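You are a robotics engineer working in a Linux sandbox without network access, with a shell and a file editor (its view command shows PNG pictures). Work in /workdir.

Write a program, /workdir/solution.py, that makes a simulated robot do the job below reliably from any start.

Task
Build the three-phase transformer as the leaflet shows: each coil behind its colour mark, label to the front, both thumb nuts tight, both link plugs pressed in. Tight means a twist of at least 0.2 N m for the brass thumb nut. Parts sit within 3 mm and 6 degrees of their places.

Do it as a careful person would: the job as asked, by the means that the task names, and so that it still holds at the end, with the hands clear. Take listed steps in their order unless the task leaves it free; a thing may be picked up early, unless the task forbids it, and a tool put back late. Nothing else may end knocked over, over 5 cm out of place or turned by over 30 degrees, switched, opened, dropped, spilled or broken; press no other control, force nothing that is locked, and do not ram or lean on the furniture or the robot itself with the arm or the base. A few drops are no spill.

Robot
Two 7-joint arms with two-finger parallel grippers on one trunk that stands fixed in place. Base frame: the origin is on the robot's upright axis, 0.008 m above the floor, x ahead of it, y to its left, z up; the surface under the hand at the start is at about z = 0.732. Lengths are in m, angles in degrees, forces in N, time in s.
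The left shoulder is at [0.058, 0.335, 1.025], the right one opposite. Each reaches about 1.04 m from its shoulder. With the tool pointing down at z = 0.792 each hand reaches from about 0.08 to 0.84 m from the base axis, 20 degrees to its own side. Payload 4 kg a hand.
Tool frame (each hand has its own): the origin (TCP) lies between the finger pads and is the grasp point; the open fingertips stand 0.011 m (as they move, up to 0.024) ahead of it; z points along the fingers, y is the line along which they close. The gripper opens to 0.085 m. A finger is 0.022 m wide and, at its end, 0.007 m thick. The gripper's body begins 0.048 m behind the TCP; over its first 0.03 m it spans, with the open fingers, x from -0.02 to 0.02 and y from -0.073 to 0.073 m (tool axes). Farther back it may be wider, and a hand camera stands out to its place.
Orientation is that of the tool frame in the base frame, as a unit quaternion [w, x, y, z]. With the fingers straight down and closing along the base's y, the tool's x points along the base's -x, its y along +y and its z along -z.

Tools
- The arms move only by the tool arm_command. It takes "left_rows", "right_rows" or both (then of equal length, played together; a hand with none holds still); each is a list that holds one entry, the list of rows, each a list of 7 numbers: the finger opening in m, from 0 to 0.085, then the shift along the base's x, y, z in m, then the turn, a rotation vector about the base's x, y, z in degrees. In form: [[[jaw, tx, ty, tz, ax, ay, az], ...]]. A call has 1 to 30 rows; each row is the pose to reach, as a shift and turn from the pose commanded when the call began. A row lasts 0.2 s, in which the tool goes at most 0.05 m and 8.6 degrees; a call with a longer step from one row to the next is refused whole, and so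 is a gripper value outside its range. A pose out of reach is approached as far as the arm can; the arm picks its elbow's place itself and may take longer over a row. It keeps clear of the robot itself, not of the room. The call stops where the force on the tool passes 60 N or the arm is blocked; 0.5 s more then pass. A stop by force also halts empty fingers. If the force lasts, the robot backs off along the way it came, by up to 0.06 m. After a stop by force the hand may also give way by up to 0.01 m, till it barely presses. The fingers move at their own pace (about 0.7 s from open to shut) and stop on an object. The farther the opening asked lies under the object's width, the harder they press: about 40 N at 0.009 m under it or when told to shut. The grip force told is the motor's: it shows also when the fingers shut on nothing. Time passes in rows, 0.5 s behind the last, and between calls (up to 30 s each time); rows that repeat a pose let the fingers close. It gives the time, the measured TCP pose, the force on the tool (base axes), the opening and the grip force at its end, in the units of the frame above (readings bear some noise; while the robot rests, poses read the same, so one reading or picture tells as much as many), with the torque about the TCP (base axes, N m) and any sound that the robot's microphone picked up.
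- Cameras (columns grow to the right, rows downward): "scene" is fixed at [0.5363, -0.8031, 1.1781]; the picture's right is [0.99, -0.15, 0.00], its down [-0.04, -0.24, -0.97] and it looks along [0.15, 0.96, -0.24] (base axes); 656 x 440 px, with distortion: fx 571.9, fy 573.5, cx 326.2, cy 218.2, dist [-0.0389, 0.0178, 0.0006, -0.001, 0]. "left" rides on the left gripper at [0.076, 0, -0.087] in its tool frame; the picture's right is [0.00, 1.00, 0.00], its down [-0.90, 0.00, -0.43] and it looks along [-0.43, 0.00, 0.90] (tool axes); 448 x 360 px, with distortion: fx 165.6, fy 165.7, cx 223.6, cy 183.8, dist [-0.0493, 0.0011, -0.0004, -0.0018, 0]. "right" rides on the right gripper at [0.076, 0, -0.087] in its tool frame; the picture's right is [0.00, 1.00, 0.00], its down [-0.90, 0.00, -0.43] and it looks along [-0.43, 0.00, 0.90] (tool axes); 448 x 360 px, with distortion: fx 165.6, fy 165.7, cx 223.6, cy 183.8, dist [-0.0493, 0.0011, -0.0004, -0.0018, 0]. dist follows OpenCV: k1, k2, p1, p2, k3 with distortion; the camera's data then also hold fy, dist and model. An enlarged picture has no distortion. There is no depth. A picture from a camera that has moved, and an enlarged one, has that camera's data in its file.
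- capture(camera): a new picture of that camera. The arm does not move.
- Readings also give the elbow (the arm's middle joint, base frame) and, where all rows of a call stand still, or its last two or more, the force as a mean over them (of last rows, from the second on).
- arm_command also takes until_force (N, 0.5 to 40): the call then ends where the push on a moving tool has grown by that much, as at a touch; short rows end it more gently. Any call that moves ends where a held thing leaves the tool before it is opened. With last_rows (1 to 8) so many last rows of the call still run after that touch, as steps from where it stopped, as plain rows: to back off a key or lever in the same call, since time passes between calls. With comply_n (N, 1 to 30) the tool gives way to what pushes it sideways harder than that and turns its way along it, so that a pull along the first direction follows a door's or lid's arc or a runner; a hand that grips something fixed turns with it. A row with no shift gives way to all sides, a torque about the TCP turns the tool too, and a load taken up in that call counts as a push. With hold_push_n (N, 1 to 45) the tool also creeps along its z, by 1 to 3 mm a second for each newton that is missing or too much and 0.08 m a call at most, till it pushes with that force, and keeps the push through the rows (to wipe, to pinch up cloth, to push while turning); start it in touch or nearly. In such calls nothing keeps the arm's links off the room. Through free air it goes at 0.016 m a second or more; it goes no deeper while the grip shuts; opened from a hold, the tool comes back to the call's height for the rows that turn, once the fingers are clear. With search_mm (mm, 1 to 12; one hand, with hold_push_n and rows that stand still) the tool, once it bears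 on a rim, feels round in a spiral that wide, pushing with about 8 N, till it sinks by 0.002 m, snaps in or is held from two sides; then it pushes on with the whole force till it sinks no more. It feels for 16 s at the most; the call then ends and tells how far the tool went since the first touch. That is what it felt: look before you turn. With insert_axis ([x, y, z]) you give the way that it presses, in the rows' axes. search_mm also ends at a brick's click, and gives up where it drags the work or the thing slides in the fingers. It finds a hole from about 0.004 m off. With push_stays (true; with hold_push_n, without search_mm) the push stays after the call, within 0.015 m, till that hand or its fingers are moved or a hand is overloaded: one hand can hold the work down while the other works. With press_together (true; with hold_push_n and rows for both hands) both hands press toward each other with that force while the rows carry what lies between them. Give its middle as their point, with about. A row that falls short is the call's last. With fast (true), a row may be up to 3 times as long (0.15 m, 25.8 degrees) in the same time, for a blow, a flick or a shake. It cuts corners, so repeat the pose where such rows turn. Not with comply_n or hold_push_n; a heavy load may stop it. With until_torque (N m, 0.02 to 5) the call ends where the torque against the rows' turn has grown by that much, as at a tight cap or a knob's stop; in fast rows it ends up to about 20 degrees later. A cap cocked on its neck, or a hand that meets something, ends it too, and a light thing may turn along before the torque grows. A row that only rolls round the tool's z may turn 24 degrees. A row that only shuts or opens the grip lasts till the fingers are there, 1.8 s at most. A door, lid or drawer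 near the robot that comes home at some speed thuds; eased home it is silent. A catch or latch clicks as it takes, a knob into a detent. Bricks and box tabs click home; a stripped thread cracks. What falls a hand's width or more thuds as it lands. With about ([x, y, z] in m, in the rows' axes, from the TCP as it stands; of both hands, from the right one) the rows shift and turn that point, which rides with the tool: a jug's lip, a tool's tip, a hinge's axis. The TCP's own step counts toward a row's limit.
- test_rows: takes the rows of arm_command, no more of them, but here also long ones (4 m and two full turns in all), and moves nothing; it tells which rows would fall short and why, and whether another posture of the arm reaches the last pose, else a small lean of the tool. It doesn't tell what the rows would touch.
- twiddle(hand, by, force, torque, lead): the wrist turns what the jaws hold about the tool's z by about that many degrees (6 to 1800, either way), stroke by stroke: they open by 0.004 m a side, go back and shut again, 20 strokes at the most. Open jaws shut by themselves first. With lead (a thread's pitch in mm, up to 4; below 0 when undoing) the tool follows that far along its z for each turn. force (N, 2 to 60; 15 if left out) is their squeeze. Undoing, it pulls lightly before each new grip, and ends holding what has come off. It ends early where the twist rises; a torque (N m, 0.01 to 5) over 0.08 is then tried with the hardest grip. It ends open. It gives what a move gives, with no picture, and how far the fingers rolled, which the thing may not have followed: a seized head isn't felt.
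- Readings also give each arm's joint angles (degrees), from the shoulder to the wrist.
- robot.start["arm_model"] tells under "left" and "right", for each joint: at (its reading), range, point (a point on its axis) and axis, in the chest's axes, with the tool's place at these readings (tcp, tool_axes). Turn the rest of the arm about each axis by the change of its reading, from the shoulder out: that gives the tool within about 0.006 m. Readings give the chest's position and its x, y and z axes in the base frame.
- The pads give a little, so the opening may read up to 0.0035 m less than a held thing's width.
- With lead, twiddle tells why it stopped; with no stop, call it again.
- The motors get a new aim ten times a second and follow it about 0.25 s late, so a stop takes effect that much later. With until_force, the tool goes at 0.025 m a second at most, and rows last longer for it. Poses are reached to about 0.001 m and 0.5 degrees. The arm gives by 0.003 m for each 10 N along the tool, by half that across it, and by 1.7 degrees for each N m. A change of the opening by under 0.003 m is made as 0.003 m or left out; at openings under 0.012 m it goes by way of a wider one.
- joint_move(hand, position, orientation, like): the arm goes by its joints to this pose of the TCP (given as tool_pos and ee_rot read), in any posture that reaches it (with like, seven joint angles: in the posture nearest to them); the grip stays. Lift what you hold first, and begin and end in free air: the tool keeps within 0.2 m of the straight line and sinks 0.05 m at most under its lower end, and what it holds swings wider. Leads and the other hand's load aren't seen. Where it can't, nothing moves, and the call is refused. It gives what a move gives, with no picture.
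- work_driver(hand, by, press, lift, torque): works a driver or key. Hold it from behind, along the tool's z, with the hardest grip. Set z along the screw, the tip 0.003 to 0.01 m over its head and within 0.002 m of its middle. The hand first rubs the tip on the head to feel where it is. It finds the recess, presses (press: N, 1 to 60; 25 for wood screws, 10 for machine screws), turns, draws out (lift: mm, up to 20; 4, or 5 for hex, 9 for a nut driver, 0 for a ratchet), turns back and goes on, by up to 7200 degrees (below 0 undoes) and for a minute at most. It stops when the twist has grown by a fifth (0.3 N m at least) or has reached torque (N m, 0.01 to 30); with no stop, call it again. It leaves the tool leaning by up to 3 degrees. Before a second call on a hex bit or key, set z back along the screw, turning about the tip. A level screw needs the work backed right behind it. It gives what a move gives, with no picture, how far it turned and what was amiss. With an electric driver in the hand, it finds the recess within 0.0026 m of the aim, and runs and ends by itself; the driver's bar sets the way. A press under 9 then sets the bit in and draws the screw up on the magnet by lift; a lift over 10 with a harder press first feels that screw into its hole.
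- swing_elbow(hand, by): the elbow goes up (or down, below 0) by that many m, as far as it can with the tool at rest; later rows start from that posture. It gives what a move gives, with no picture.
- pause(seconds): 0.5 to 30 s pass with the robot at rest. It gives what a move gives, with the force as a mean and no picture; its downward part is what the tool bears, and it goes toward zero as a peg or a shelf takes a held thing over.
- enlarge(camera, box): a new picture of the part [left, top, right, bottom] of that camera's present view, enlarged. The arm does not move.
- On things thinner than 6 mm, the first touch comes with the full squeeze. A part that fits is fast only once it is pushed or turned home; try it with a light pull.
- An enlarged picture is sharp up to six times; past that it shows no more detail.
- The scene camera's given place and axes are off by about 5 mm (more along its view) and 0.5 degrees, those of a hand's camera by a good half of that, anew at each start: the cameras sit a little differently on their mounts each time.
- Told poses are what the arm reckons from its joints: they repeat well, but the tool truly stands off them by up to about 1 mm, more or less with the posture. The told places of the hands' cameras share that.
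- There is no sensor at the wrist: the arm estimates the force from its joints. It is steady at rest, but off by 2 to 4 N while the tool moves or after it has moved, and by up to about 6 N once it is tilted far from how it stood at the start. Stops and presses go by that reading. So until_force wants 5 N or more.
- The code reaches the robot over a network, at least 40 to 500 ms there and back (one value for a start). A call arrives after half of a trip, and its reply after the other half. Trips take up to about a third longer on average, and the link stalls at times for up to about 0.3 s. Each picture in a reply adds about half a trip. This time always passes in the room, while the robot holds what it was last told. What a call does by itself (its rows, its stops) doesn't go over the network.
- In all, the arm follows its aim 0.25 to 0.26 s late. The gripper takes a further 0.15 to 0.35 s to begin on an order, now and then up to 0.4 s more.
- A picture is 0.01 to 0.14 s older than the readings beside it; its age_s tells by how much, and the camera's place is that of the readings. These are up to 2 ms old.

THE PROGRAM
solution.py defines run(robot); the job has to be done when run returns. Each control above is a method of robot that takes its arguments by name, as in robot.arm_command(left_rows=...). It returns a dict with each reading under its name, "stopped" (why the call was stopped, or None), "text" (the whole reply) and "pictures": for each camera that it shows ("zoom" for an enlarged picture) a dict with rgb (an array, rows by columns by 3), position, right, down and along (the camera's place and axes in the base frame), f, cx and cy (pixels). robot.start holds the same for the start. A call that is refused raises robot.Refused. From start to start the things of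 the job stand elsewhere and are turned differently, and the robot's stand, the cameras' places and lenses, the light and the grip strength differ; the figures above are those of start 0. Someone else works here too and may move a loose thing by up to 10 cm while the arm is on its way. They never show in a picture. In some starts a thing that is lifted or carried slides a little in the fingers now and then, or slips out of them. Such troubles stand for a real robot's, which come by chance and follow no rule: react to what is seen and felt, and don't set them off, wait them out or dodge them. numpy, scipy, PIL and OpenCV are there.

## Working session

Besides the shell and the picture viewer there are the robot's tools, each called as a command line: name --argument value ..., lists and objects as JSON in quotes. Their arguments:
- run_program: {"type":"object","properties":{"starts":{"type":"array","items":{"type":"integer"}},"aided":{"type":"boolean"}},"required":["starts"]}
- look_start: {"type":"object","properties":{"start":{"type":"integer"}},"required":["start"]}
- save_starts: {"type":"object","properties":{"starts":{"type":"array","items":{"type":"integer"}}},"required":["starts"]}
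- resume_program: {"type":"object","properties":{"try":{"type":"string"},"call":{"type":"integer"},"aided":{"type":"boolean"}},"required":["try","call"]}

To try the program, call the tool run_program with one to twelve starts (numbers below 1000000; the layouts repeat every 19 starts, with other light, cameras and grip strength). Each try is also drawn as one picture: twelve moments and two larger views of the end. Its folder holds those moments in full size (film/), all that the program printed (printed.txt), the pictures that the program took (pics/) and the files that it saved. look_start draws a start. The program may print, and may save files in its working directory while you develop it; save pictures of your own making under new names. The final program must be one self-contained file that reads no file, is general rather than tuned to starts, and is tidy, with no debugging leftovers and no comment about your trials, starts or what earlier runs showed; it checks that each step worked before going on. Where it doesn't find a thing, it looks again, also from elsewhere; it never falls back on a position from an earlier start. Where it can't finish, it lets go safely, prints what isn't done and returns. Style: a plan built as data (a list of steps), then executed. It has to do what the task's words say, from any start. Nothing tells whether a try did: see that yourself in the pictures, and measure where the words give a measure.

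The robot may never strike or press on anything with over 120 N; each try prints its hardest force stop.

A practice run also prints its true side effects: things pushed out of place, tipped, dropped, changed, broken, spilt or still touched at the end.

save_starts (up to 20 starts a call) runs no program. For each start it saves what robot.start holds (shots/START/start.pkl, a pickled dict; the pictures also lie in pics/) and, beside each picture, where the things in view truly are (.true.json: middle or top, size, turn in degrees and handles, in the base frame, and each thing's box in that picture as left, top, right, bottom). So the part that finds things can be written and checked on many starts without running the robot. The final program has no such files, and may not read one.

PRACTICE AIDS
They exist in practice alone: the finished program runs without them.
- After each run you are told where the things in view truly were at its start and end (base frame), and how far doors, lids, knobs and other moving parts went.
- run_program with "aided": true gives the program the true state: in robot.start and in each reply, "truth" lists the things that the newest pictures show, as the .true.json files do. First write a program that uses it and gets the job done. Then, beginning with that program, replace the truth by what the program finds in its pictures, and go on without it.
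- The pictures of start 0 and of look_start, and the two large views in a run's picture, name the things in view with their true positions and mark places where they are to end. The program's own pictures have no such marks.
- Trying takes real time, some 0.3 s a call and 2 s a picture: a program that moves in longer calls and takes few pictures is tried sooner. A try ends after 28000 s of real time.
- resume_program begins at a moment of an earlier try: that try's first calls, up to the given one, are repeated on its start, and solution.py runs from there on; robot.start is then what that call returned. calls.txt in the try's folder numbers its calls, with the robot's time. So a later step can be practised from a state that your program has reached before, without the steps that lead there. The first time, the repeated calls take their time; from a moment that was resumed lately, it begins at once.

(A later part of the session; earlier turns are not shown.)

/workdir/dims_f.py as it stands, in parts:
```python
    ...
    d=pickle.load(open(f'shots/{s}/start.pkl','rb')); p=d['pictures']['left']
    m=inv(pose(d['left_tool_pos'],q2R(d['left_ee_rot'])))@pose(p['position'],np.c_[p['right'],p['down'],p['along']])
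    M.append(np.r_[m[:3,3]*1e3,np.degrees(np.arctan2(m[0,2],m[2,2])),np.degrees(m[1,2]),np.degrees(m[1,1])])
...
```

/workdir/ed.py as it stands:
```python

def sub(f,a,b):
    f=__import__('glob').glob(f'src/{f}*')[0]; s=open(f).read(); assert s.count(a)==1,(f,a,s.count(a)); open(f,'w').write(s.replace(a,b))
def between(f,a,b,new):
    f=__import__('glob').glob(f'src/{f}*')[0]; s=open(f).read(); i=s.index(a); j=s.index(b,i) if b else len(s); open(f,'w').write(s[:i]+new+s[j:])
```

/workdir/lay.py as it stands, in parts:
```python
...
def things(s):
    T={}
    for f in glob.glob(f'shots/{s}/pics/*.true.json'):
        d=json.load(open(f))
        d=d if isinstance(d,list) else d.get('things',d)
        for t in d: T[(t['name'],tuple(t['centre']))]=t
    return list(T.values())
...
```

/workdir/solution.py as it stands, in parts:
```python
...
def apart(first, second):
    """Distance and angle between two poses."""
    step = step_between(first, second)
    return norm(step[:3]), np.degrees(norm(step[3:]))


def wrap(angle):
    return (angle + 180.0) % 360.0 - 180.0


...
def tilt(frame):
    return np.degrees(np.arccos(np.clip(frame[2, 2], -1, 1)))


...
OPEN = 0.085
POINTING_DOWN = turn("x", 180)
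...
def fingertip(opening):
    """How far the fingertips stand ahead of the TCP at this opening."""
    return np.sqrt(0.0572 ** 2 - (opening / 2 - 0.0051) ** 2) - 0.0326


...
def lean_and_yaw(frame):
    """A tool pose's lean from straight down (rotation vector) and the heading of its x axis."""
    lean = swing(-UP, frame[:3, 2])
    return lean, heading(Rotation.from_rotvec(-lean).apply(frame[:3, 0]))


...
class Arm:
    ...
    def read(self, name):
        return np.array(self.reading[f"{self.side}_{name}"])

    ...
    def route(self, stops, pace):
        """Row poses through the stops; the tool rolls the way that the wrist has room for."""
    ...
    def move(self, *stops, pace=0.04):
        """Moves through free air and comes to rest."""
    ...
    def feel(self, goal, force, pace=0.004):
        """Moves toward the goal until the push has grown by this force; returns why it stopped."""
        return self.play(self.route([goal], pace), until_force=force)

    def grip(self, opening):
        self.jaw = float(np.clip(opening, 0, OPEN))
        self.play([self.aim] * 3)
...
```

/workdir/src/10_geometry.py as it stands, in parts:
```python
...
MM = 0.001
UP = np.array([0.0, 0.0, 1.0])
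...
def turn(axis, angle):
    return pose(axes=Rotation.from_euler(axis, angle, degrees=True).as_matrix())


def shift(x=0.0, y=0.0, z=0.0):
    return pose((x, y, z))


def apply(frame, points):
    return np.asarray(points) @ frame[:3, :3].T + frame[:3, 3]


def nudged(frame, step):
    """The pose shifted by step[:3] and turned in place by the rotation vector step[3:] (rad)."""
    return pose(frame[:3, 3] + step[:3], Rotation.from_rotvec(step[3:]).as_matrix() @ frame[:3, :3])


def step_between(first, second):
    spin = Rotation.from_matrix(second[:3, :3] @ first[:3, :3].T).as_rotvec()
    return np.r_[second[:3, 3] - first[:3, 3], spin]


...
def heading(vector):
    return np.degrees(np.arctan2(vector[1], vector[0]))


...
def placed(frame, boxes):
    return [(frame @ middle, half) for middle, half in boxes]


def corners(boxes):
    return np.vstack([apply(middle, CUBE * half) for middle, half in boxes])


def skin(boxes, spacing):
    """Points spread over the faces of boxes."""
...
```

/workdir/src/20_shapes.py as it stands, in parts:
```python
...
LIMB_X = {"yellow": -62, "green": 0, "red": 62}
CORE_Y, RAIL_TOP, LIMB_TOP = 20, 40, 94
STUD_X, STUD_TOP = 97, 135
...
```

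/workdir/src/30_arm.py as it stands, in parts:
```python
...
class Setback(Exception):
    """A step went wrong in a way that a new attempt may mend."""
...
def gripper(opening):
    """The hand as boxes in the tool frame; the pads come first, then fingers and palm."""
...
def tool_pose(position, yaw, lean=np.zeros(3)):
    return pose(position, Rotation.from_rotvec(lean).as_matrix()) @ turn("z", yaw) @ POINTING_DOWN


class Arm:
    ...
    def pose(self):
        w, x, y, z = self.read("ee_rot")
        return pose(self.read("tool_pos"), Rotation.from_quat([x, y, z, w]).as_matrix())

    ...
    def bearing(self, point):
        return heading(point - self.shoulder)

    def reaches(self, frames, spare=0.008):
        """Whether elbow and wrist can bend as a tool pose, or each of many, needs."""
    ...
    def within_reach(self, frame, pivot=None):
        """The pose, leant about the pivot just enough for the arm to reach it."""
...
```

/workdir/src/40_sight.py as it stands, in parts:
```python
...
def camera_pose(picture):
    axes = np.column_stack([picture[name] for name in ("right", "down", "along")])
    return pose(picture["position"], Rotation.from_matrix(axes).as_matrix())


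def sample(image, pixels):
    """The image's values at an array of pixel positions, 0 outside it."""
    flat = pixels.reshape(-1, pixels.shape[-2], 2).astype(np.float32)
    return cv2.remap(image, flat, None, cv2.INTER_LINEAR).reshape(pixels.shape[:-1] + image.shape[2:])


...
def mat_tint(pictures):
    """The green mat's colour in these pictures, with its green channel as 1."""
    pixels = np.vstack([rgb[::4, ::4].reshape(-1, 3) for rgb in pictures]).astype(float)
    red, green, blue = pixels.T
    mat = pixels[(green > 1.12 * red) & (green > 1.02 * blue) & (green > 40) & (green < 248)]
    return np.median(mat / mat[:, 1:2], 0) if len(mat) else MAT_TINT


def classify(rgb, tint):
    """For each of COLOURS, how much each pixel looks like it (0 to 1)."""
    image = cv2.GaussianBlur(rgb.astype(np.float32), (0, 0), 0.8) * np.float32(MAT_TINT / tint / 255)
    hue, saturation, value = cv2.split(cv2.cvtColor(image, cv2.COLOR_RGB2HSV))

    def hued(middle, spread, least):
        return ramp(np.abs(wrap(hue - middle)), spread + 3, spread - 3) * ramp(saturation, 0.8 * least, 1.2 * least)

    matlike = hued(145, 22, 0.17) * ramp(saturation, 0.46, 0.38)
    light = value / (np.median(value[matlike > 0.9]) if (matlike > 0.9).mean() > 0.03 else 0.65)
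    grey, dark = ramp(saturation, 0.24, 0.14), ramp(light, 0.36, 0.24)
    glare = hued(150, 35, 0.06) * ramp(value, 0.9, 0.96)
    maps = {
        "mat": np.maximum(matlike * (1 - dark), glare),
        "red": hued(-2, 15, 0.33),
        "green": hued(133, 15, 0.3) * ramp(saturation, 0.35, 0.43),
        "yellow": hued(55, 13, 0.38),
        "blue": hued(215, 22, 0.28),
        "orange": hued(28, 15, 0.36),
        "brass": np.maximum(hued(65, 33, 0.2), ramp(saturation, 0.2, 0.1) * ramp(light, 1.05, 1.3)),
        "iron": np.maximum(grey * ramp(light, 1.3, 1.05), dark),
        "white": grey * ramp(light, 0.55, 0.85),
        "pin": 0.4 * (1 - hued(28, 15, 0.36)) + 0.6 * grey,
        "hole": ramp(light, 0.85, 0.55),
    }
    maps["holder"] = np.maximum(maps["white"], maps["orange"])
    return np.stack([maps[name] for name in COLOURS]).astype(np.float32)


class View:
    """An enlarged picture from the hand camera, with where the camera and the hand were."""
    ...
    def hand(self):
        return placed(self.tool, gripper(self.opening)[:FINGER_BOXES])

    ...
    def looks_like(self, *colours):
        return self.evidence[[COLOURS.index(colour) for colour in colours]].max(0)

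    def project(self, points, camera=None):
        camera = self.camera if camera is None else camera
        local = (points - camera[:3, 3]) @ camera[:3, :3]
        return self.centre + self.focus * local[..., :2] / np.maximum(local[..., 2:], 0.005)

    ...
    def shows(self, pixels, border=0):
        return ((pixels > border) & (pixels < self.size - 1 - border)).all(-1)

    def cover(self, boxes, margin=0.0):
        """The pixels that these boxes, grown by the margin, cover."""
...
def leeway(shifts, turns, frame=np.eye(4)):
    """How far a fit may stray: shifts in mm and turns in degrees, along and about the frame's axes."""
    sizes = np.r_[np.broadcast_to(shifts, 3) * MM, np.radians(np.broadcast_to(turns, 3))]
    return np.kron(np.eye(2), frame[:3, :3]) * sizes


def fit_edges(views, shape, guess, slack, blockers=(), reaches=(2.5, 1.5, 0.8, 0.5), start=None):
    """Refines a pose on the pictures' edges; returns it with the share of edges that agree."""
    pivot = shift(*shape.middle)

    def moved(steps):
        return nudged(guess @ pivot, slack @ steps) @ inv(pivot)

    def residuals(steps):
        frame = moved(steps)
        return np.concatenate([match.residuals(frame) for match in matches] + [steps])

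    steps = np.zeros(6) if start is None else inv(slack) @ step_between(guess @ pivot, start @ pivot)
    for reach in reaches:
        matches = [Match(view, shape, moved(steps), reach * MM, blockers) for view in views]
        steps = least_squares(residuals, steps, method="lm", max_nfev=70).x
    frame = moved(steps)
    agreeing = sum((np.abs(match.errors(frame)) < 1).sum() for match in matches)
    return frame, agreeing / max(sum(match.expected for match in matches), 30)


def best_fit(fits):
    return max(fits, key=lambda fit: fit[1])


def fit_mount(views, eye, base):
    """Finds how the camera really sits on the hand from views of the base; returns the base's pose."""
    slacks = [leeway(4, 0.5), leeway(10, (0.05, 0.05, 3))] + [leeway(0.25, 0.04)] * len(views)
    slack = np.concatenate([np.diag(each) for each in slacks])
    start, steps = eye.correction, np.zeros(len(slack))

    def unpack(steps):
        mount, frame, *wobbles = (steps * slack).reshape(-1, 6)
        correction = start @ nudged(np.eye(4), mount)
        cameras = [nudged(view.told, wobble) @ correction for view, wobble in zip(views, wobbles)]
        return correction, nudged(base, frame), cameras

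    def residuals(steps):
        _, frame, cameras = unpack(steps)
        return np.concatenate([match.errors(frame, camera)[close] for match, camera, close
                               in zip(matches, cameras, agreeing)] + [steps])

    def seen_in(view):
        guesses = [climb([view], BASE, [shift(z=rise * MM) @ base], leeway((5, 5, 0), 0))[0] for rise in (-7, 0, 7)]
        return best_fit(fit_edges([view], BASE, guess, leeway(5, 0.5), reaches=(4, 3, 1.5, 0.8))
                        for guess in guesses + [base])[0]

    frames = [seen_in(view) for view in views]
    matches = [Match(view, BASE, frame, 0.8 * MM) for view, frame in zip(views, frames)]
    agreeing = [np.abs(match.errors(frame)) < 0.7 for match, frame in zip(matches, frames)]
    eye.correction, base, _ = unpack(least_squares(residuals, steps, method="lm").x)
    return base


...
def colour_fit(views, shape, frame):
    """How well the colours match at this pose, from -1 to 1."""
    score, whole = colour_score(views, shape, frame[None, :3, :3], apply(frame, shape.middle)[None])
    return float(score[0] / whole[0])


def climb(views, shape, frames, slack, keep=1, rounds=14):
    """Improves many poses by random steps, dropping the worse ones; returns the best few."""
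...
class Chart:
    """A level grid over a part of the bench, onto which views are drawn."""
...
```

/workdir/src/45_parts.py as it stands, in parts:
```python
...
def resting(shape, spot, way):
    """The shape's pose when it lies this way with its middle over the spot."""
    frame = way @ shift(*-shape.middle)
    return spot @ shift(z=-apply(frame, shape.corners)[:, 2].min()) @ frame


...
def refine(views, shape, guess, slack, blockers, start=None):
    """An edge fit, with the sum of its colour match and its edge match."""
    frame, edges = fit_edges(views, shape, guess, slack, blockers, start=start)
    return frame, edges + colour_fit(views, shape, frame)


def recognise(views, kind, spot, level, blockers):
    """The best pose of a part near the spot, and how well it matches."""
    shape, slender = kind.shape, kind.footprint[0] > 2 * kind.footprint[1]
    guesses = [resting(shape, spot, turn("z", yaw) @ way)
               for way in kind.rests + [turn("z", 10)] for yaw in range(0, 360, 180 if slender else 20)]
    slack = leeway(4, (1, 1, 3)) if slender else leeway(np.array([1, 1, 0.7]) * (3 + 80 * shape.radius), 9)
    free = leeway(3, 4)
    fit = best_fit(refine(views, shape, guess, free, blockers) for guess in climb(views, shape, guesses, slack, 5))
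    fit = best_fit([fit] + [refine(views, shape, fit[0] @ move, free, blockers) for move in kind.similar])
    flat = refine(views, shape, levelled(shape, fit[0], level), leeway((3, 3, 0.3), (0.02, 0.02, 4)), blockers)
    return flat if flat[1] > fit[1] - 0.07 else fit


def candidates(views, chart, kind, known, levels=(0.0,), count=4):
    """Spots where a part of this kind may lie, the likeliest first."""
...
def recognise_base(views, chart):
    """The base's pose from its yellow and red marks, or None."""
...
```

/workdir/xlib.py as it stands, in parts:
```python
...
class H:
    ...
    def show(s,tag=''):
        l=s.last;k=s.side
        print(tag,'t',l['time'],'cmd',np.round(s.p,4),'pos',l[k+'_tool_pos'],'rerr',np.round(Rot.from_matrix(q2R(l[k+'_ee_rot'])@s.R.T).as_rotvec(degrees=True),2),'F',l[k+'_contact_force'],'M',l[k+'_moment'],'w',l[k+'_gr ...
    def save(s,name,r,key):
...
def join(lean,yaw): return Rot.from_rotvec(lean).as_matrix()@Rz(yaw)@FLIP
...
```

```bash
cd /workdir && python3 - <<'E'
from ed import *
sub('40','np.maximum(maps["white"], maps["orange"])','np.maximum(maps["white"], 0.6 * maps["orange"])')
E
cat > src/50_hand.py <<'E'
class Hand(Arm):
    """An arm together with the camera that rides on it."""

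    def __init__(self, robot, side):
        super().__init__(robot, side)
        self.lens = robot.start["pictures"][side]
        self.mount, self.sightings = inv(self.pose) @ camera_pose(self.lens), 1
        self.correction, self.tint, self.calibrated = np.eye(4), MAT_TINT, False

    def snap(self, window):
        reply = self.robot.enlarge(camera=self.side, box=[int(edge) for edge in window])
        picture = reply["pictures"]["zoom"]
        self.sightings += 1
        drift = step_between(self.mount, inv(self.pose) @ camera_pose(picture))
        self.mount = nudged(self.mount, drift / self.sightings)
        return View(self, picture, self.opening)

    def look(self, points, margin):
        """An enlarged picture of these points and the margin around them."""
        local = apply(inv(self.pose @ self.mount @ self.correction), np.atleast_2d(points))
        scale = self.lens["f"] / np.maximum(local[:, 2:], 0.02)
        size, centre = np.array(self.lens["rgb"].shape[1::-1]), (self.lens["cx"], self.lens["cy"])
        low = np.clip(((local[:, :2] - margin) * scale).min(0) + centre, 0, size)
        high = np.clip(((local[:, :2] + margin) * scale).max(0) + centre, 0, size)
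        half = size / 2 * np.clip(((high - low) / size).max(), 1 / 6, 0.9)
        middle = np.clip((low + high) / 2, half, size - half)
        return self.snap(np.r_[middle - half, middle + half])

    def above(self, point, height, aside=0.0):
        """The tool pose that puts the camera this high over a point."""
        eye = self.mount[:3, 3]
        frame = tool_pose(point + height * UP, self.bearing(point)) @ shift(-eye[0], aside, -eye[2])
        return self.within_reach(frame, point)

    def holds(self, width):
        return abs(self.opening - width + 1.5 * MM) < 3.5 * MM and self.jaw < self.opening
E
cat > src/60_bench.py <<'E'
# ---------------------------------------------------------------------------
# The bench as an obstacle, and the choice of grasps
# ---------------------------------------------------------------------------

SMALL, TALL = 0.055, 0.27


@dataclasses.dataclass(eq=False)
class Part:
    kind: Kind
    frame: np.ndarray
    fitted: bool = False

    @property
    def solids(self):
        return placed(self.frame, self.kind.shape.solids)

    @property
    def middle(self):
        return apply(self.frame, self.kind.shape.middle)


class Relief:
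    """Heights over the bench as an image, to tell how deep points dip into things."""

    def __init__(self, origin, cell, heights):
        self.to_image, self.cell, self.heights, self.grown = inv(origin), cell, heights, {}

    def dip(self, frames, points, spread):
        """For each pose of the points: how far the lowest is under the relief, widened by the spread."""
        if spread not in self.grown:
            size = 2 * int(round(spread / self.cell)) + 1
            self.grown[spread] = cv2.dilate(self.heights, cv2.getStructuringElement(cv2.MORPH_ELLIPSE, (size, size)))
        if not len(frames):
            return np.zeros(0)
        frames = np.float32(self.to_image @ frames)
        local = np.float32(points) @ frames[:, :3, :3].transpose(0, 2, 1) + frames[:, None, :3, 3]
        heights = cv2.remap(self.grown[spread], local[..., :2] / np.float32(self.cell), None, cv2.INTER_NEAREST)
        return (heights - local[..., 2]).max(1)


class Bench:
    """The base, the parts recognised so far, and how high everything else may be."""

    def __init__(self, base):
        self.base, self.level, self.parts = base, base[2, 3], []
        flat = pose(base[:3, 3]) @ turn("z", heading(base[:3, 0]))
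        self.chart = Chart(flat, (-0.64, 0.5), (-0.4, 0.44))
        self.origin = pose(self.chart.points[0, 0], flat[:3, :3])
        self.clutter = np.full(self.chart.points.shape[:2], SMALL, np.float32)

    def solids(self, but=None):
        others = [solid for part in self.parts if part is not but for solid in part.solids]
        return placed(self.base, BASE.solids + STUDS) + others

    def note(self, views, least):
        """Where enough views show the bench, lowers the clutter to the level that is seen against the mat."""
        known, masks = self.solids(), []
        for view in views:
            bare = (view.looks_like("mat", "yellow") > -0.4) & view.unblocked | view.cover(known, 3 * MM)
            masks.append(cv2.morphologyEx(np.float32(bare), cv2.MORPH_CLOSE, np.ones((3, 3))))
        shown = sum(sample(np.float32(view.unblocked), view.project(self.chart.points)) > 0.99 for view in views)
        chosen = shown >= least
        self.clutter[chosen] = SMALL
        for height in np.arange(0, SMALL, 5 * MM):
            points = self.chart.points[chosen] + height * UP
            free = np.zeros_like(chosen)
            for view, mask in zip(views, masks):
                pixels = view.project(points)
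                columns, rows = np.clip(np.round(pixels), 0, view.size - 1).astype(int).T
                free[chosen] |= view.shows(pixels) & (mask[rows, columns] > 0)
            self.clutter[free] = height
            chosen &= ~free

    def reliefs(self, but=None):
        """Two reliefs: of the known things, and of the clutter, where wide things count as tall."""
        known = np.zeros(2 * np.array(self.clutter.shape), np.float32)
        hulls = [apply(inv(self.origin), corners([solid])) for solid in self.solids(but)]
        for hull in sorted(hulls, key=lambda hull: hull[:, 2].max()):
            cv2.fillConvexPoly(known, cv2.convexHull(np.round(hull[:, :2] / MM).astype(np.int32)), hull[:, 2].max())
        inside = cv2.distanceTransform(np.uint8(self.clutter > SMALL - MM), cv2.DIST_L2, 3) * Chart.CELL
        clutter = np.minimum(cv2.medianBlur(self.clutter, 3) + 2 * inside, TALL)
        return Relief(self.origin, MM, known), Relief(self.origin, Chart.CELL, clutter)

    def free_spot(self, part, hand):
        """The roomiest place on the mat that the hand reaches with ease."""
        known, clutter = self.reliefs(part)
        empty = (known.heights[::2, ::2] == 0) & (clutter.heights == 0)
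        room = cv2.distanceTransform(np.uint8(empty), cv2.DIST_L2, 3) * Chart.CELL
        points = self.chart.points[..., :2]
        stretch = np.maximum(norm(points - hand.shoulder[:2], axis=-1) - 0.45, 0)
        merit = np.minimum(room, 0.13) - 0.3 * stretch - 0.05 * norm(points - self.base[:2, 3], axis=-1)
        return pose(self.chart.points[np.unravel_index(merit.argmax(), merit.shape)], self.origin[:3, :3])


@functools.lru_cache
def hand_skin(width):
    """Points on a hand that opens round this width, each set with the least and the ample room for it."""
    shut, wide = gripper(width), gripper(min(width + 2 * FINGER_GAP, OPEN))
    return [(skin(shut[:2] + wide[:PAD_BOXES], 5 * MM), 1 * MM, 4 * MM),
            (skin(wide[PAD_BOXES:], 16 * MM), 6 * MM, 15 * MM)]


def efforts(hand, kind, frame, rise, reliefs):
    """How awkward each grasp is with the part at this pose and that much above it; inf where it can't be."""
    holds, widths, flaws = kind.grasps
    known, clutter = reliefs
    tools = frame @ holds
    lean = np.degrees(np.arccos(np.clip(-tools[:, 2, 2], -1, 1)))
    outward = tools[:, :2, 0] @ turn("z", hand.bearing(frame[:3, 3]))[:2, 0]
    costs = flaws / 2 + lean / 60 + (lean / 40) ** 2 + 0.1 * (1 - outward) ** 2
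    costs[(lean > 61) | ~hand.reaches(tools) | ~hand.reaches(shift(z=rise) @ tools)] = np.inf
    for width in np.unique(widths):
        for points, least, ample in hand_skin(width):
            chosen = np.flatnonzero(np.isfinite(costs) & (widths == width))
            blocked = known.dip(tools[chosen], points, least) > -1.5 * least
            costs[chosen[blocked]], chosen = np.inf, chosen[~blocked]
            costs[chosen] += known.dip(tools[chosen], points, ample) > 0
            costs[chosen] += clutter.dip(tools[chosen], points, ample) > 0
            costs[chosen] += np.maximum(clutter.dip(tools[chosen], points, least), 0) / (1.5 * MM)
    return costs


class Station:
    """A place for a part, given as poses with surcharges: each grasp's least effort there, for each hand."""

    def __init__(self, hands, kind, choices, rise, reliefs):
        self.frames = [frame for frame, _ in choices]
        table = np.array([[efforts(hand, kind, frame, rise, reliefs) + extra for hand in hands]
                          for frame, extra in choices])
        self.choice, self.costs = table.argmin(0), table.min(0)
        self.costs[1:] += 1.5


@dataclasses.dataclass
class Leg:
    """One pick and put: the hand and its grasp, and the part's pose at both ends."""

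    hand: Hand
    hold: np.ndarray
    width: float
    start: np.ndarray
    end: np.ndarray
    last: bool


def plan_leg(hands, bench, part, step):
    """The first leg of the easiest way to bring the part to the step's seat, setting it down between legs."""
    kind, reliefs, regrasp = part.kind, bench.reliefs(part), 2.0
    holds, widths, _ = kind.grasps
    hinge = pose(part.middle) @ turn("z", heading(part.middle))
    tipped = [(hinge @ turn("y", -angle) @ inv(hinge) @ part.frame, 0.6 * angle) for angle in (0, 4, 8, 12, 16)]
    start = Station(hands, kind, tipped, 0.04, reliefs)
    goal = Station(hands, kind, [(bench.base @ step.seat @ way, 0) for way in kind.alike], step.entry, reliefs)
    goal.costs += step.surcharge(holds)

    def between(first, second):
        return (first.costs + second.costs).min()

    target = goal
    if between(start, goal) > start.costs.min() + goal.costs.min() + regrasp:
        spot = bench.free_spot(part, hands[0])
        stops = [Station(hands, kind, [(resting(kind.shape, spot, turn("z", yaw) @ way), index / 4)], 0.04, reliefs)
                 for index, way in enumerate(kind.rests) for yaw in range(0, 360, 30)]
        links = np.array([[between(first, second) for second in stops] for first in stops]) + regrasp
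        remaining = np.array([between(stop, goal) for stop in stops]) + regrasp
        for _ in range(3):
            remaining = np.minimum(remaining, (links + remaining).min(1))
        totals = remaining + [between(start, stop) for stop in stops]
        if totals.min() < between(start, goal):
            target = stops[totals.argmin()]
    if not np.isfinite(between(start, target)):
        raise Setback(f"there is no way to take the {kind.name}")
    best = np.unravel_index((start.costs + target.costs).argmin(), start.costs.shape)
    return Leg(hands[best[0]], holds[best[1]], widths[best[1]],
               start.frames[start.choice[best]], target.frames[target.choice[best]], target is goal)
E
```

```text
(no output)
```

```bash
cd /workdir && sed -i 's/0.04, reliefs/STANDOFF, reliefs/; s/^SMALL, TALL = 0.055, 0.27/SMALL, TALL = 0.055, 0.27\nSTANDOFF = 0.06/' src/60_bench.py && cat > src/70_worker.py <<'E'
# ---------------------------------------------------------------------------
# Looking round, fetching parts and lining them up
# ---------------------------------------------------------------------------

NOMINAL_LEVEL = 0.74
SURVEY = [(0.5, 0.6), (0.5, 0.3), (0.5, 0.0), (0.74, 0.0), (0.76, 0.3), (0.74, 0.6)]
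SURVEY_WINDOW = (94, 0, 354, 208)
CALIBRATION = [(180, 0), (90, 0), (0, 0), (-60, 0), (-45, 25), (90, -25)]


class Worker:
    """The robot at the bench. One hand works at a time; the other waits at its side."""

    def __init__(self, robot):
        self.robot, self.hands = robot, [Hand(robot, "left"), Hand(robot, "right")]
        self.hand, self.bench, self.overview, self.surveys = self.hands[1], None, [], 0
        self.held, self.hold, self.width = None, None, None

    # Moving about

    def travel(self, goal):
        """Moves the working hand to the goal by the lowest way that is clear."""
        hand = self.hand
        if self.bench is None:
            return hand.move(goal)
        load = placed(inv(self.hold), self.held.kind.shape.solids) if self.held else []
        points = skin(gripper(max(hand.opening, hand.jaw)) + load, 15 * MM)
        reliefs, ways = self.bench.reliefs(self.held), []
        for level in min(hand.aim[2, 3], goal[2, 3]) + np.arange(0, 0.25, 0.01):
            first, second = (hand.within_reach(shift(z=level - end[2, 3]) @ end) if level > end[2, 3] else end
                             for end in (hand.aim, goal))
            across = np.array(hand.route([first, second], 0.015)[len(hand.route([first], 0.015)) - 1:])
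            dip = max(relief.dip(across, points, 15 * MM).max() for relief in reliefs)
            ways.append((dip, [first, first, second, second, goal]))
            if dip < -12 * MM:
                break
        hand.move(*min(ways, key=lambda way: way[0])[1], pace=0.025 if self.held else 0.04)

    def change_to(self, hand):
        """Parks the other hand if that was at work."""
        other = self.hand
        if other is not hand:
            place = np.array([0.36, np.sign(other.shoulder[1]) * 0.5, 1.05])
            roll = lean_and_yaw(other.pose)[1] - other.bearing(other.pose[:3, 3])
            self.travel(tool_pose(place, other.bearing(place) + roll))
            self.hand = hand

    # Looking round

    def survey(self):
        """Pictures the whole bench, each time from slightly different places."""
        self.change_to(self.hands[0])
        self.overview, aside = [], (0.0, 0.06, -0.06)[self.surveys % 3]
        self.surveys += 1
        for x, y in SURVEY:
            self.travel(self.hand.above(np.array([x, y, NOMINAL_LEVEL]), 0.4, aside))
            self.overview.append(self.hand.snap(SURVEY_WINDOW))
        self.hand.tint = mat_tint([view.rgb for view in self.overview])
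        if self.bench:
            self.bench.note(self.overview, 1)

    def calibrate(self, base):
        """Looks at the base from all round to learn the camera's mount; returns the base's pose."""
        hand, centre, views = self.hand, apply(base, (0, 0, 0.05)), []
        for yaw, pitch in CALIBRATION:
            frame = pose(centre, base[:3, :3]) @ turn("z", yaw) @ turn("y", pitch) @ POINTING_DOWN
            self.travel(hand.within_reach(frame @ shift(-0.02, 0, -0.17), centre))
            views.append(hand.look(centre, 0.115))
        hand.calibrated = True
        return fit_mount(views, hand, base)

    def find_base(self):
        self.survey()
        base = recognise_base(self.overview, Chart(shift(z=NOMINAL_LEVEL), (0.2, 1.05), (-0.4, 0.9)))
        if base is None:
            raise Setback("the transformer base isn't in sight")
        self.bench = Bench(self.calibrate(base))
        self.bench.note(self.overview, 1)

    def close_views(self, point, radius):
        views = []
        for aside in (0.055, -0.055):
            self.travel(self.hand.above(point, max(0.25, self.headroom(point) + 0.13), aside))
            views.append(self.hand.look(point, radius))
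        return views

    def headroom(self, point):
        """How far the known things near a point rise above it."""
        tops = corners(self.bench.solids())
        return np.max(tops[norm(tops[:, :2] - point[:2], axis=1) < 0.22, 2] - point[2], initial=0)

    def examine(self, kind, spot):
        """Looks closely at a spot; returns the part of this kind that is there, or None."""
        bench, reach = self.bench, kind.shape.radius + 0.03
        views = self.close_views(apply(spot, (0, 0, kind.shape.middle[2])), reach + 0.005)
        known = bench.solids()
        spots = candidates(views, Chart(spot, (-reach, reach), (-reach, reach)), kind, known, count=2)
        fits = [recognise(views, kind, each, bench.level, known) for each in spots]
        part = None
        if fits and best_fit(fits)[1] > kind.least_match:
            part = Part(kind, best_fit(fits)[0])
            bench.parts.append(part)
        bench.note(views, len(views))
        return part

    def find(self, kind):
        """A loose part of this kind, looked for where the overview hints at one, then on a new survey."""
        bench = self.bench
        lately = [part for part in bench.parts if part.kind is kind and not part.fitted]
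        for part in lately:
            bench.parts.remove(part)
            found = self.examine(kind, pose(part.middle - kind.shape.middle[2] * UP))
            if found:
                return found
        for levels in ((0,), (0, 14, RAIL_TOP, LIMB_TOP, BAR_TOP)):
            if len(levels) > 1 or lately:
                self.survey()
            self.change_to(self.hands[0])
            for spot in candidates(self.overview, bench.chart, kind, bench.solids(), np.array(levels) * MM)[:6]:
                found = self.examine(kind, spot)
                if found:
                    return found
        raise Setback(f"no {kind.name} is in sight")

    # Handling parts

    def pick(self, part, leg):
        self.change_to(leg.hand)
        hand, kind = leg.hand, part.kind
        if not hand.calibrated:
            hand.tint = self.hands[0].tint
            self.calibrate(self.bench.base)
        hand.jaw = leg.width + 2 * FINGER_GAP
        self.travel(shift(z=STANDOFF) @ leg.start @ leg.hold)
        view = hand.look(corners(part.solids), 0.015)
        frame, match = follow([view], kind.shape, part.frame, leeway((2, 2, 0.4), (0.3, 0.3, 2)),
                              self.bench.solids(part))
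        if match < kind.least_match - 0.2:
            raise Setback(f"the {kind.name} has moved")
        grasp, part.frame = frame @ inv(part.frame) @ leg.start @ leg.hold, frame
        hand.move(shift(z=STANDOFF) @ grasp)
        if hand.feel(grasp, 8):
            raise Setback(f"the fingers met something on their way to the {kind.name}")
        hand.grip(leg.width - 0.012)
        if not hand.holds(leg.width):
            raise Setback(f"the fingers missed the {kind.name}")
        self.held, self.hold, self.width = part, leg.hold, leg.width
        hand.move(shift(z=STANDOFF) @ hand.aim, pace=0.008)

    def sight_load(self, views):
        """Sees how the held part sits in the fingers now."""
        part, tool = self.held, views[0].tool
        frame, match = follow(views, part.kind.shape, tool @ inv(self.hold),
                              leeway((2, 0.5, 1.5), (0.5, 3, 0.5), tool), self.bench.solids(part))
        if not self.hand.holds(self.width) or match < part.kind.least_match - 0.4:
            raise Setback(f"the {part.kind.name} isn't in the fingers as it was")
        part.frame, self.hold = frame, inv(frame) @ tool

    def line_up(self, place):
        """Brings the held part to a place given in the base's frame, as seen together with the base."""
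        hand, part, bench = self.hand, self.held, self.bench
        self.travel(shift(z=0.012) @ bench.base @ place @ self.hold)
        for _ in range(5):
            part.frame = hand.pose @ inv(self.hold)
            length = part.kind.shape.corners[:, 0].max()
            near_end = part.middle + max(length - 0.026, 0) * part.frame[:3, 0] * np.sign(self.hold[0, 0])
            views = [hand.look(near_end, 0.035), hand.look(near_end, 0.075)]
            self.sight_load(views)
            views.append(hand.look(apply(bench.base, BASE.edges[:, :3]), 0.005))
            blockers = [solid for other in bench.parts for solid in other.solids]
            base, _ = fit_edges(views, BASE, bench.base, leeway(1, 0.1), blockers)
            goal = base @ place @ self.hold
            distance, angle = apart(goal, hand.pose)
            if distance < 0.5 * MM and angle < 0.8:
                return
            hand.move(goal, pace=0.005)

    def release(self):
        """Opens the fingers a little and draws the hand up."""
        hand = self.hand
        if self.held:
            self.held.frame, self.held = hand.pose @ inv(self.hold), None
        hand.grip(max(hand.jaw, hand.opening + 2 * FINGER_GAP))
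        hand.move(hand.within_reach(shift(z=STANDOFF) @ hand.aim), pace=0.015)

    def set_down(self, frame):
        hand = self.hand
        self.travel(shift(z=STANDOFF) @ frame @ self.hold)
        self.sight_load([hand.look(apply(hand.pose @ inv(self.hold), self.held.kind.shape.corners), 0.015)])
        hand.move(shift(z=0.02) @ frame @ self.hold, pace=0.015)
        hand.feel(shift(z=-0.008) @ frame @ self.hold, 6)
        self.release()

    def fetch(self, step):
        """Finds the step's part and gets it into the hand in a grasp that suits its seat."""
        for _ in range(6):
            part = self.find(step.kind)
            leg = plan_leg(self.hands, self.bench, part, step)
            self.pick(part, leg)
            if leg.last:
                return inv(self.bench.base) @ leg.end
            self.set_down(leg.end)
        raise Setback(f"the {step.kind.name} doesn't come to lie in a way that suits")
E
cat > src/80_plan.py <<'E'
# ---------------------------------------------------------------------------
# The steps of the leaflet
# ---------------------------------------------------------------------------

@dataclasses.dataclass
class Step:
    """One part to fit."""

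    text: str
    kind: Kind
    place: tuple        # of the part's underside in the base's frame, in mm
    mouth: float        # height of that underside where the part first meets its guides, in mm
    fit: object         # the function that brings it home from just above there

    @property
    def seat(self):
        return pose(np.array(self.place) * MM)

    @property
    def entry(self):
        return (self.mouth + 4 - self.place[2]) * MM

    def surcharge(self, holds):
        """Rules out grasps that this step can't use: a nut has to sit on the tool's axis."""
        off_axis = (holds[:, 2, 2] > -0.999) | (norm(holds[:, :2, 3], axis=1) > MM)
        return np.where(off_axis & (self.kind is THUMB_NUT), np.inf, 0.0)


def lower(worker, step, force):
    """Feels down from the entry; returns how far above its seat the part stopped."""
    hand = worker.hand
    seated = hand.pose[2, 3] - step.entry
    hand.feel(shift(z=-step.entry - 0.003 - force * 0.5 * MM) @ hand.aim, force)
    return hand.pose[2, 3] - seated


def lay_on(worker, step):
    gap = lower(worker, step, 10)
    if gap > 2 * MM:
        raise Setback(f"the {step.kind.name} stopped {gap / MM:.0f} mm above its seat")
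    worker.release()


def screw_on(worker, step):
    lower(worker, step, 6)
    for _ in range(6):
        worker.hand.reading = worker.robot.twiddle(hand=worker.hand.side, by=1800, lead=1.0, torque=0.35)
    worker.hand.aim, worker.hand.jaw = worker.hand.pose, worker.hand.opening
    worker.release()


def plug_in(worker, step):
    lower(worker, step, 40)
    worker.release()


def make_plan():
    names = {-1: "left", 1: "right"}
    plan = [Step(f"the {colour} coil on its limb", COILS[colour], (x, CORE_Y, RAIL_TOP), LIMB_TOP, lay_on)
            for colour, x in LIMB_X.items()]
    plan += [Step("the yoke on the limbs", IRON_YOKE, (0, CORE_Y, LIMB_TOP), LIMB_TOP, lay_on),
             Step("the clamp bar on the yoke", CLAMP_BAR, (0, CORE_Y, BAR_TOP - 15), STUD_TOP - 9, lay_on)]
    plan += [Step(f"the {names[side]} thumb nut tight", THUMB_NUT, (side * STUD_X, CORE_Y, BAR_TOP),
                  STUD_TOP, screw_on) for side in SIDES]
    plan += [Step(f"the {names[side]} link plug pressed in", LINK_PLUG,
                  (side * SOCKET_X, SOCKET_Y, SOCKET_TOP - PIN_LENGTH), SOCKET_TOP, plug_in) for side in SIDES]
    return plan


def carry_out(worker, step):
    seat = worker.fetch(step)
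    part = worker.held
    worker.line_up(shift(z=step.entry) @ seat)
    step.fit(worker, step)
    part.fitted = True


def run(robot):
    worker = Worker(robot)
    worker.find_base()
    for step in make_plan():
        carry_out(worker, step)
E
python3 - <<'E'
from ed import *
sub('20','CORE_Y, RAIL_TOP, LIMB_TOP = 20, 40, 94','CORE_Y, RAIL_TOP, LIMB_TOP, BAR_TOP = 20, 40, 94, 124')
sub('45','def recognise(views','''def follow(views, shape, guess, slack, blockers):
    """The pose of a part that is at or near the guess, and how well it matches."""
    near = refine(views, shape, guess, slack, blockers)
    far = best_fit(refine(views, shape, other, slack, blockers)
                   for other in climb(views, shape, [guess] * 6, 2 * slack, 2))
    return far if far[1] > near[1] + 0.08 else near


def recognise(views''')
E
cat > dev.py <<'E'
# ---- development harness (not part of the final program) ----
import pickle as _pk, traceback as _tb, time as _time
np.set_printoptions(precision=1, suppress=True, linewidth=220)
_LOG=[]; _S=dict(n=0,pic=0,truth={},t=0)
def _log(*a): _LOG.append(f"[{_S['n']} p{_S['pic']} t{_S['t']:.0f}] "+' '.join(str(x) for x in a)); open('log.txt','a').write(_LOG[-1]+'\n')
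def _md(s): return np.r_[s[:3]*1e3,np.degrees(s[3:])]
class _Robot:
    def __init__(s,r): s.r=r; s.start=r.start; s.Refused=r.Refused
    def __getattr__(s,name):
        def call(**k):
            r=getattr(s.r,name)(**k); _S['n']+=1; _S['pic']+=len(r.get('pictures') or ()); _S['t']=r.get('time',_S['t'])
            for nm in {t['name'] for t in r.get('truth') or []}:
                if r.get('pictures'): _S['truth'][nm]=[t for t in r['truth'] if t['name']==nm]
            side=k.get('hand') or ('left' if 'left_rows' in k else 'right')
            extra={a:b for a,b in r.items() if a not in s.start and a not in('truth',) and not a.startswith(('left_','right_')) and name!='enlarge'}
            opts={a:b for a,b in k.items() if 'rows' not in a}
            if name not in('enlarge','capture') and (opts or r.get('stopped') or extra):
                _log(' ',name,opts,'| stop:',r.get('stopped'),'|',extra or '',np.array(r.get(side+'_tool_pos',0))*1e3,'F',r.get(side+'_contact_force'),'M',r.get(side+'_moment'),'w',r.get(side+'_grip_width'),r.get(side+'_grip_force'))
            return r
        return call
def _vs(kind,frame):
    m=apply(frame,kind.shape.middle); ts=[t for nm,l in _S['truth'].items() if nm.endswith(kind.name) for t in l]
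    if not ts: return f'at {m*1e3} yaw {heading(frame[:3,0]):.0f} tilt {tilt(frame):.0f}'
    t=min(ts,key=lambda t:norm(m-t['centre'])); return f"at {m*1e3} err {(m-t['centre'])*1e3} dyaw {wrap(heading(frame[:3,0])-t['yaw']):.0f} tilt {tilt(frame):.0f}/{t['tilt']}"
_KIND={id(k.shape):k for k in [*COILS.values(),IRON_YOKE,CLAMP_BAR,THUMB_NUT,LINK_PLUG,PLUG_HOLDER]}
def _dump(tag,views,**k):
    _pk.dump(dict(views=[dict(rgb=v.rgb,focus=v.focus,centre=v.centre,size=v.size,told=v.told,opening=v.opening) for v in views],eye=dict(mount=views[0].eye.mount,correction=views[0].eye.correction,tint=views[0].eye.tint),truth=_S['truth'],**k),open(f"{tag}_{_S['n']:04d}_{len(_LOG)}.pkl",'wb'))
def _wrap(owner,name,after):
    f=owner[name] if isinstance(owner,dict) else getattr(owner,name)
    def g(*a,**k):
        t0=_time.process_time(); r=f(*a,**k); _S['dt']=_time.process_time()-t0; after(r,*a,**k); return r
    owner.__setitem__(name,g) if isinstance(owner,dict) else setattr(owner,name,g)
def _a(r,views,kind,spot,level,blockers,*a): _log('recognise',kind.name,f'{r[1]:.2f} col {colour_fit(views,kind.shape,r[0]):.2f}',_vs(kind,r[0])); _dump('rec',views,kind=kind.name,spot=spot,level=level,blockers=blockers,result=r)
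_wrap(globals(),'recognise',_a)
def _a(r,views,shape,guess,slack,blockers): k=_KIND[id(shape)]; T=inv(views[0].tool); _log('follow',k.name,f'{r[1]:.2f} col {colour_fit(views,shape,r[0]):.2f}','step(tool)',_md(step_between(T@guess@shift(*shape.middle),T@r[0]@shift(*shape.middle))),_vs(k,r[0])); _dump('fol',views,kind=k.name,guess=guess,slack=slack,blockers=blockers,result=r)
_wrap(globals(),'follow',_a)
def _a(r,views,shape,guess,slack,blockers=(),**k):
    if shape is BASE and len(blockers): _log('   base',f'{r[1]:.2f}',np.round(_md(step_between(guess,r[0])),2).tolist())
_wrap(globals(),'fit_edges',_a)
_wrap(globals(),'fit_mount',lambda r,views,eye,base:_log('mount',eye.side,np.round(_md(step_between(np.eye(4),eye.correction)),2).tolist(),'base',r[:3,3]*1e3,round(heading(r[:3,0]),1),round(tilt(r),2)))
def _a(r,hands,bench,part,step):
    d=lambda T:f"lean {180-tilt(T):.0f} roll {wrap(lean_and_yaw(T)[1]-r.hand.bearing(T[:3,3])):.0f}"
    _log('leg',r.hand.side,'last' if r.last else f'via {r.end[:3,3]*1e3} tilt {tilt(r.end):.0f}','tips',apply(r.hold,(0,0,fingertip(r.width)))*1e3,'w',r.width,'| pick',d(r.start@r.hold),f'tipped {apart(r.start,part.frame)[1]:.0f}','| put',d(r.end@r.hold),f"{_S['dt']:.1f}s")
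    k,c=bench.reliefs(); cv2.imwrite(f"relief_{_S['n']:04d}.png",np.uint8(np.clip(np.dstack([k.heights[::2,::2]*0+(k.heights[::2,::2]>0)*255,k.heights[::2,::2]*1800,np.sqrt(c.heights/.27)*255]),0,255))[::-1])
_wrap(globals(),'plan_leg',_a)
_wrap(globals(),'lower',lambda r,*a,**k:_log(f'lower gap {r*1e3:.1f}'))
_wrap(Arm,'grip',lambda r,s,o:_log('grip',round(o*1e3,1),'->',round(s.opening*1e3,1),s.read('grip_force'),'F',s.force))
_co=carry_out
def carry_out(worker,step,*a):
    _log('=====',step.text)
    try: return _co(worker,step,*a)
    except Exception as e: _log('SETBACK',repr(e)); raise
_run=run
def run(robot):
    try: _run(_Robot(robot))
    except Exception: _log(_tb.format_exc()); print(_LOG[-1][-600:])
    print('calls',_S['n'],'time',_S['t'])
E
cat > build.py <<'E'
import glob,sys
s='\n\n'.join(open(f).read() for f in sorted(glob.glob('src/*.py'))+sys.argv[1:])
open('solution.py','w').write(s); compile(s,'solution.py','exec'); print(s.count('\n'),'lines')
E
python3 build.py dev.py
```

```text
1490 lines
```

run_program --starts '[1]' --aided true

```text
start 1: the program ran to its end; ended at 69 s after 36 calls; force stops 0; side effects: none; picture: runs/011_start1/film.png
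truly, at the start (base frame, m): yellow coil middle [0.565, 0.49, 0.776], turned -94.0 degrees; green coil middle [0.657, 0.499, 0.776], turned -124.0 degrees; red coil middle [0.456, 0.418, 0.776], turned -103.0 degrees; iron yoke middle [0.577, 0.649, 0.762], turned 105.0 degrees; clamp bar middle [0.708, 0.245, 0.757], turned -95.0 degrees; brass thumb nut middle [0.618, 0.068, 0.758], turned 151.0 degrees; link plug middle [0.513, 0.058, 0.776], turned -87.0 degrees; brass thumb nut middle [0.715, 0.044, 0.758], turned -89.0 degrees; link plug middle [0.563, 0.061, 0.776], turned -87.0 degrees; blue plug-in relay middle [0.517, -0.185, 0.77], turned -79.0 degrees; orange plug-in relay middle [0.588, -0.181, 0.77], turned -97.0 degrees; fuse cartridge middle [0.661, -0.177, 0.775], turned -87.0 degrees; orange plug-in relay middle [0.513, -0.121, 0.77], turned -93.0 degrees; burnt coil middle [0.604, -0.838, 0.767], turned -79.0 degrees; blue plug-in relay middle [0.585, -0.117, 0.77], turned -82.0 degrees; porcelain fuse cap middle [0.734, -0.173, 0.77], turned -87.0 degrees
truly, at the end (base frame, m): yellow coil middle [0.592, 0.506, 0.776], turned -115.0 degrees; green coil middle [0.659, 0.499, 0.776], turned -124.0 degrees; red coil middle [0.456, 0.418, 0.776], turned -103.0 degrees; iron yoke middle [0.577, 0.649, 0.762], turned 105.0 degrees; clamp bar middle [0.708, 0.245, 0.757], turned -95.0 degrees; brass thumb nut middle [0.618, 0.068, 0.758], turned 151.0 degrees; link plug middle [0.513, 0.058, 0.776], turned -87.0 degrees; brass thumb nut middle [0.715, 0.044, 0.758], turned -89.0 degrees; link plug middle [0.563, 0.061, 0.776], turned -87.0 degrees; transformer base middle [0.552, 0.246, 0.817], turned -87.0 degrees; leaflet middle [0.877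, 0.302, 0.882], turned -84.0 degrees; blue plug-in relay middle [0.517, -0.185, 0.77], turned -79.0 degrees
6, in line_up
    self.travel(shift(z=0.012) @ bench.base @ place @ self.hold)
    ~~~~~~~~~~~^^^^^^^^^^^^^^^^^^^^^^^^^^^^^^^^^^^^^^^^^^^^^^^^^
  File "solution.py", line 1181, in travel
    hand.move(*min(ways, key=lambda way: way[0])[1], pace=0.025 if self.held else 0.04)
    ~~~~~~~~~^^^^^^^^^^^^^^^^^^^^^^^^^^^^^^^^^^^^^^^^^^^^^^^^^^^^^^^^^^^^^^^^^^^^^^^^^^
  File "solution.py", line 452, in move
    raise Setback(f"a move ended early ({stopped})")
<run_path>.Setback: a move ended early (stopped in row 4 (left hand): the held thing left the tool; the commanded pose is now the measured one)

calls 36 time 69.3
```

```bash
cd /workdir && cat runs/011_start1/log.txt | head -30; ls runs/011_start1 runs/011_start1/pics; tail -8 runs/011_start1/calls.txt; wc -l src/*; cat mont.py
```

```text
[1 p0 t2]   arm_command {} | stop: None | {"right joints allow a turn about the tool's z of": [80.0, -330.0]} [ 359.3 -499.7 1049.6] F [0.8, 1.2, 1.4] M [0.04, 0.09, 0.12] w 0.0852 0.1
[2 p0 t6]   arm_command {} | stop: None | {"left joints allow a turn about the tool's z of": [180.0, -230.0]} [ 434.5  560.  1053.8] F [-0.4, -2.0, 1.3] M [0.08, -0.12, 0.11] w 0.0852 0.1
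[4 p1 t9]   arm_command {} | stop: None | {"left joints allow a turn about the tool's z of": [180.0, -180.0]} [ 422.8  305.7 1054. ] F [-0.9, -0.8, -0.3] M [-0.02, -0.06, 0.13] w 0.0852 0.1
[6 p2 t11]   arm_command {} | stop: None | {"left joints allow a turn about the tool's z of": [220.0, -190.0]} [ 438.7   46.8 1053.9] F [-0.2, -1.9, 0.0] M [-0.04, 0.01, -0.14] w 0.0852 0.0
[8 p3 t14]   arm_command {} | stop: None | {"left joints allow a turn about the tool's z of": [180.0, -180.0]} [ 651.4   44.3 1047.5] F [-1.3, -1.7, 1.0] M [-0.16, -0.24, 0.28] w 0.0852 0.1
[10 p4 t16]   arm_command {} | stop: None | {"left joints allow a turn about the tool's z of": [180.0, -180.0]} [ 682.6  304.1 1053.6] F [-1.5, -1.9, -0.7] M [-0.05, 0.04, 0.04] w 0.0852 0.2
[12 p5 t19]   arm_command {} | stop: None | {"left joints allow a turn about the tool's z of": [180.0, -180.0]} [ 657.4  568.4 1050.8] F [-0.7, -0.1, 0.8] M [-0.31, -0.07, -0.03] w 0.0852 0.0
[14 p6 t24]   arm_command {} | stop: None | {"left joints allow a turn about the tool's z of": [330.0, -120.0]} [554.1 226.6 960.8] F [-0.3, -0.9, 1.7] M [-0.12, -0.06, 0.16] w 0.0852 0.0
[16 p7 t27]   arm_command {} | stop: None | {"left joints allow a turn about the tool's z of": [240.0, -210.0]} [534.  245.9 961.1] F [-0.7, -1.5, -0.7] M [0.02, -0.2, 0.22] w 0.0852 0.1
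[18 p8 t30]   arm_command {} | stop: None | {"left joints allow a turn about the tool's z of": [140.0, -300.0]} [552.  267.7 960.5] F [-1.4, -1.7, 1.4] M [0.08, -0.13, 0.02] w 0.0852 0.0
[20 p9 t33]   arm_command {} | stop: None | {"left joints allow a turn about the tool's z of": [80.0, -360.0]} [569.8 257.7 960.9] F [-2.4, -1.1, -1.1] M [-0.04, -0.37, -0.05] w 0.0852 0.0
[22 p10 t36]   arm_command {} | stop: None | {"left joints allow a turn about the tool's z of": [120.0, -340.0]} [517.8 207.  953.9] F [-0.2, -0.9, -0.1] M [0.03, 0.43, 0.25] w 0.0852 0.0
[24 p11 t41]   arm_command {} | stop: None | {"left joints allow a turn about the tool's z of": [260.0, -230.0]} [463.1 241.7 936.4] F [-0.6, -1.5, -0.4] M [-0.14, 0.21, 0.22] w 0.0852 0.0
[25 p12 t41] mount left [0.38, 4.5, -7.16, 0.16, 0.09, 0.09] base [552.7 245.8 749. ] -86.7 0.09
[25 p12 t41] ===== the yellow coil on its limb
[26 p12 t47]   arm_command {} | stop: None | {"left joints allow a turn about the tool's z of": [240.0, -230.0]} [512.6 423.3 938.3] F [-1.4, -1.9, -0.6] M [0.04, -0.24, 0.13] w 0.0852 0.0
[28 p13 t49]   arm_command {} | stop: None | {"left joints allow a turn about the tool's z of": [220.0, -240.0]} [479. 528. 939.] F [0.0, -1.1, -0.8] M [-0.11, 0.1, -0.02] w 0.0852 0.0
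[29 p14 t49] recognise yellow coil 1.53 col 0.56 at [564.7 490.1 774.9] err [-0.3  0.1 -1.1] dyaw -0 tilt 0/0
[29 p14 t49] leg left last tips [-2.7 -0.   5.6] w 0.052000000000000005 | pick lean 8 roll 69 tipped 0 | put lean 8 roll 96 2.7s
[30 p14 t58]   arm_command {} | stop: None | {"left joints allow a turn about the tool's z of": [290.0, -150.0]} [564.6 489.8 835.2] F [-0.1, -0.8, -0.7] M [-0.12, 0.02, 0.24] w 0.0624 0.1
[31 p15 t58] follow yellow coil 1.68 col 0.75 step(tool) [-0.1  0.1  0.2  0.  -0.  -0.1] at [564.8 490.  774.8] err [-0.2  0.  -1.2] dyaw -0 tilt 0/0
[32 p15 t60]   arm_command {} | stop: None | {"left joints allow a turn about the tool's z of": [290.0, -150.0]} [564.6 489.9 835.2] F [-0.3, -0.8, -0.8] M [-0.1, 0.01, 0.24] w 0.0624 0.0
[33 p15 t64]   arm_command {'until_force': 8} | stop: None | {"left joints allow a turn about the tool's z of": [300.0, -150.0]} [565.  490.1 774.4] F [0.2, -1.1, 0.6] M [-0.07, 0.22, 0.09] w 0.0624 0.6
[34 p15 t65]   arm_command {} | stop: None | {"left joints allow a turn about the tool's z of": [300.0, -150.0]} [564.8 490.2 775.4] F [-1.0, -1.0, 2.3] M [-0.03, -0.07, -0.09] w 0.0528 45.1
[34 p15 t65] grip 40.0 -> 52.8 45.1 F [-1.  -1.   2.3]
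[35 p15 t68]   arm_command {} | stop: None | {"left joints allow a turn about the tool's z of": [290.0, -150.0]} [564.8 490.2 834.6] F [0.7, -1.7, -5.0] M [0.01, 0.25, 0.02] w 0.0528 44.5
[36 p15 t69]   arm_command {} | stop: stopped in row 4 (left hand): the held thing left the tool; the commanded pose is now the measured one | {"left joints allow a turn about the tool's z of": [290.0, -150.0], 'stopped in row 4 (left hand)': 'the held thing left the tool; the commanded pose is now the measured one'} [564.9 490.3 913.8] F [-0.6, -2.1, -0.6] M [0.07, -0.02, 0.03] w 0.0405 0.0
[36 p15 t69] SETBACK Setback('a move ended early (stopped in row 4 (left hand): the held thing left the tool; the commanded pose is now the measured one)')
[36 p15 t69] Traceback (most recent call last):
  File "solution.py", line 1488, in run
runs/011_start1:
calls.txt
film
film.png
fol_0031_21.pkl
log.txt
pics
printed.txt
rec_0029_18.pkl
relief_0029.png
solution.py

runs/011_start1/pics:
000_left.json
000_left.png
000_right.json
000_right.png
000_scene.json
000_scene.png
004_zoom.json
004_zoom.png
006_zoom.json
006_zoom.png
008_zoom.json
008_zoom.png
011_zoom.json
011_zoom.png
013_zoom.json
013_zoom.png
016_zoom.json
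016_zoom.png
018_zoom.json
018_zoom.png
021_zoom.json
021_zoom.png
023_zoom.json
023_zoom.png
026_zoom.json
026_zoom.png
028_zoom.json
028_zoom.png
031_zoom.json
031_zoom.png
034_zoom.json
034_zoom.png
036_zoom.json
036_zoom.png
039_zoom.json
039_zoom.png
29 49.6 s enlarge
30 57.9 s arm_command
31 58.2 s enlarge
32 59.6 s arm_command
33 63.5 s arm_command
34 65.3 s arm_command
35 67.8 s arm_command
36 69.3 s arm_command
   11 src/00_head.py
  105 src/10_geometry.py
  180 src/20_shapes.py
  161 src/30_arm.py
  307 src/40_sight.py
  151 src/45_parts.py
   36 src/50_hand.py
  177 src/60_bench.py
  203 src/70_worker.py
   82 src/80_plan.py
 1413 total
import sys
from PIL import Image
out=sys.argv[1]; cols=int(sys.argv[2]); sc=float(sys.argv[3]); ims=[Image.open(f).convert('RGB') for f in sys.argv[4:]]
ims=[i.resize((int(i.width*sc),int(i.height*sc)),Image.LANCZOS) for i in ims]
w=max(i.width for i in ims);h=max(i.height for i in ims)
W=Image.new('RGB',(w*cols,h*((len(ims)+cols-1)//cols)))
for k,i in enumerate(ims): W.paste(i,(w*(k%cols),h*(k//cols)))
W.save(out)
```

View /workdir/runs/011_start1/film.png

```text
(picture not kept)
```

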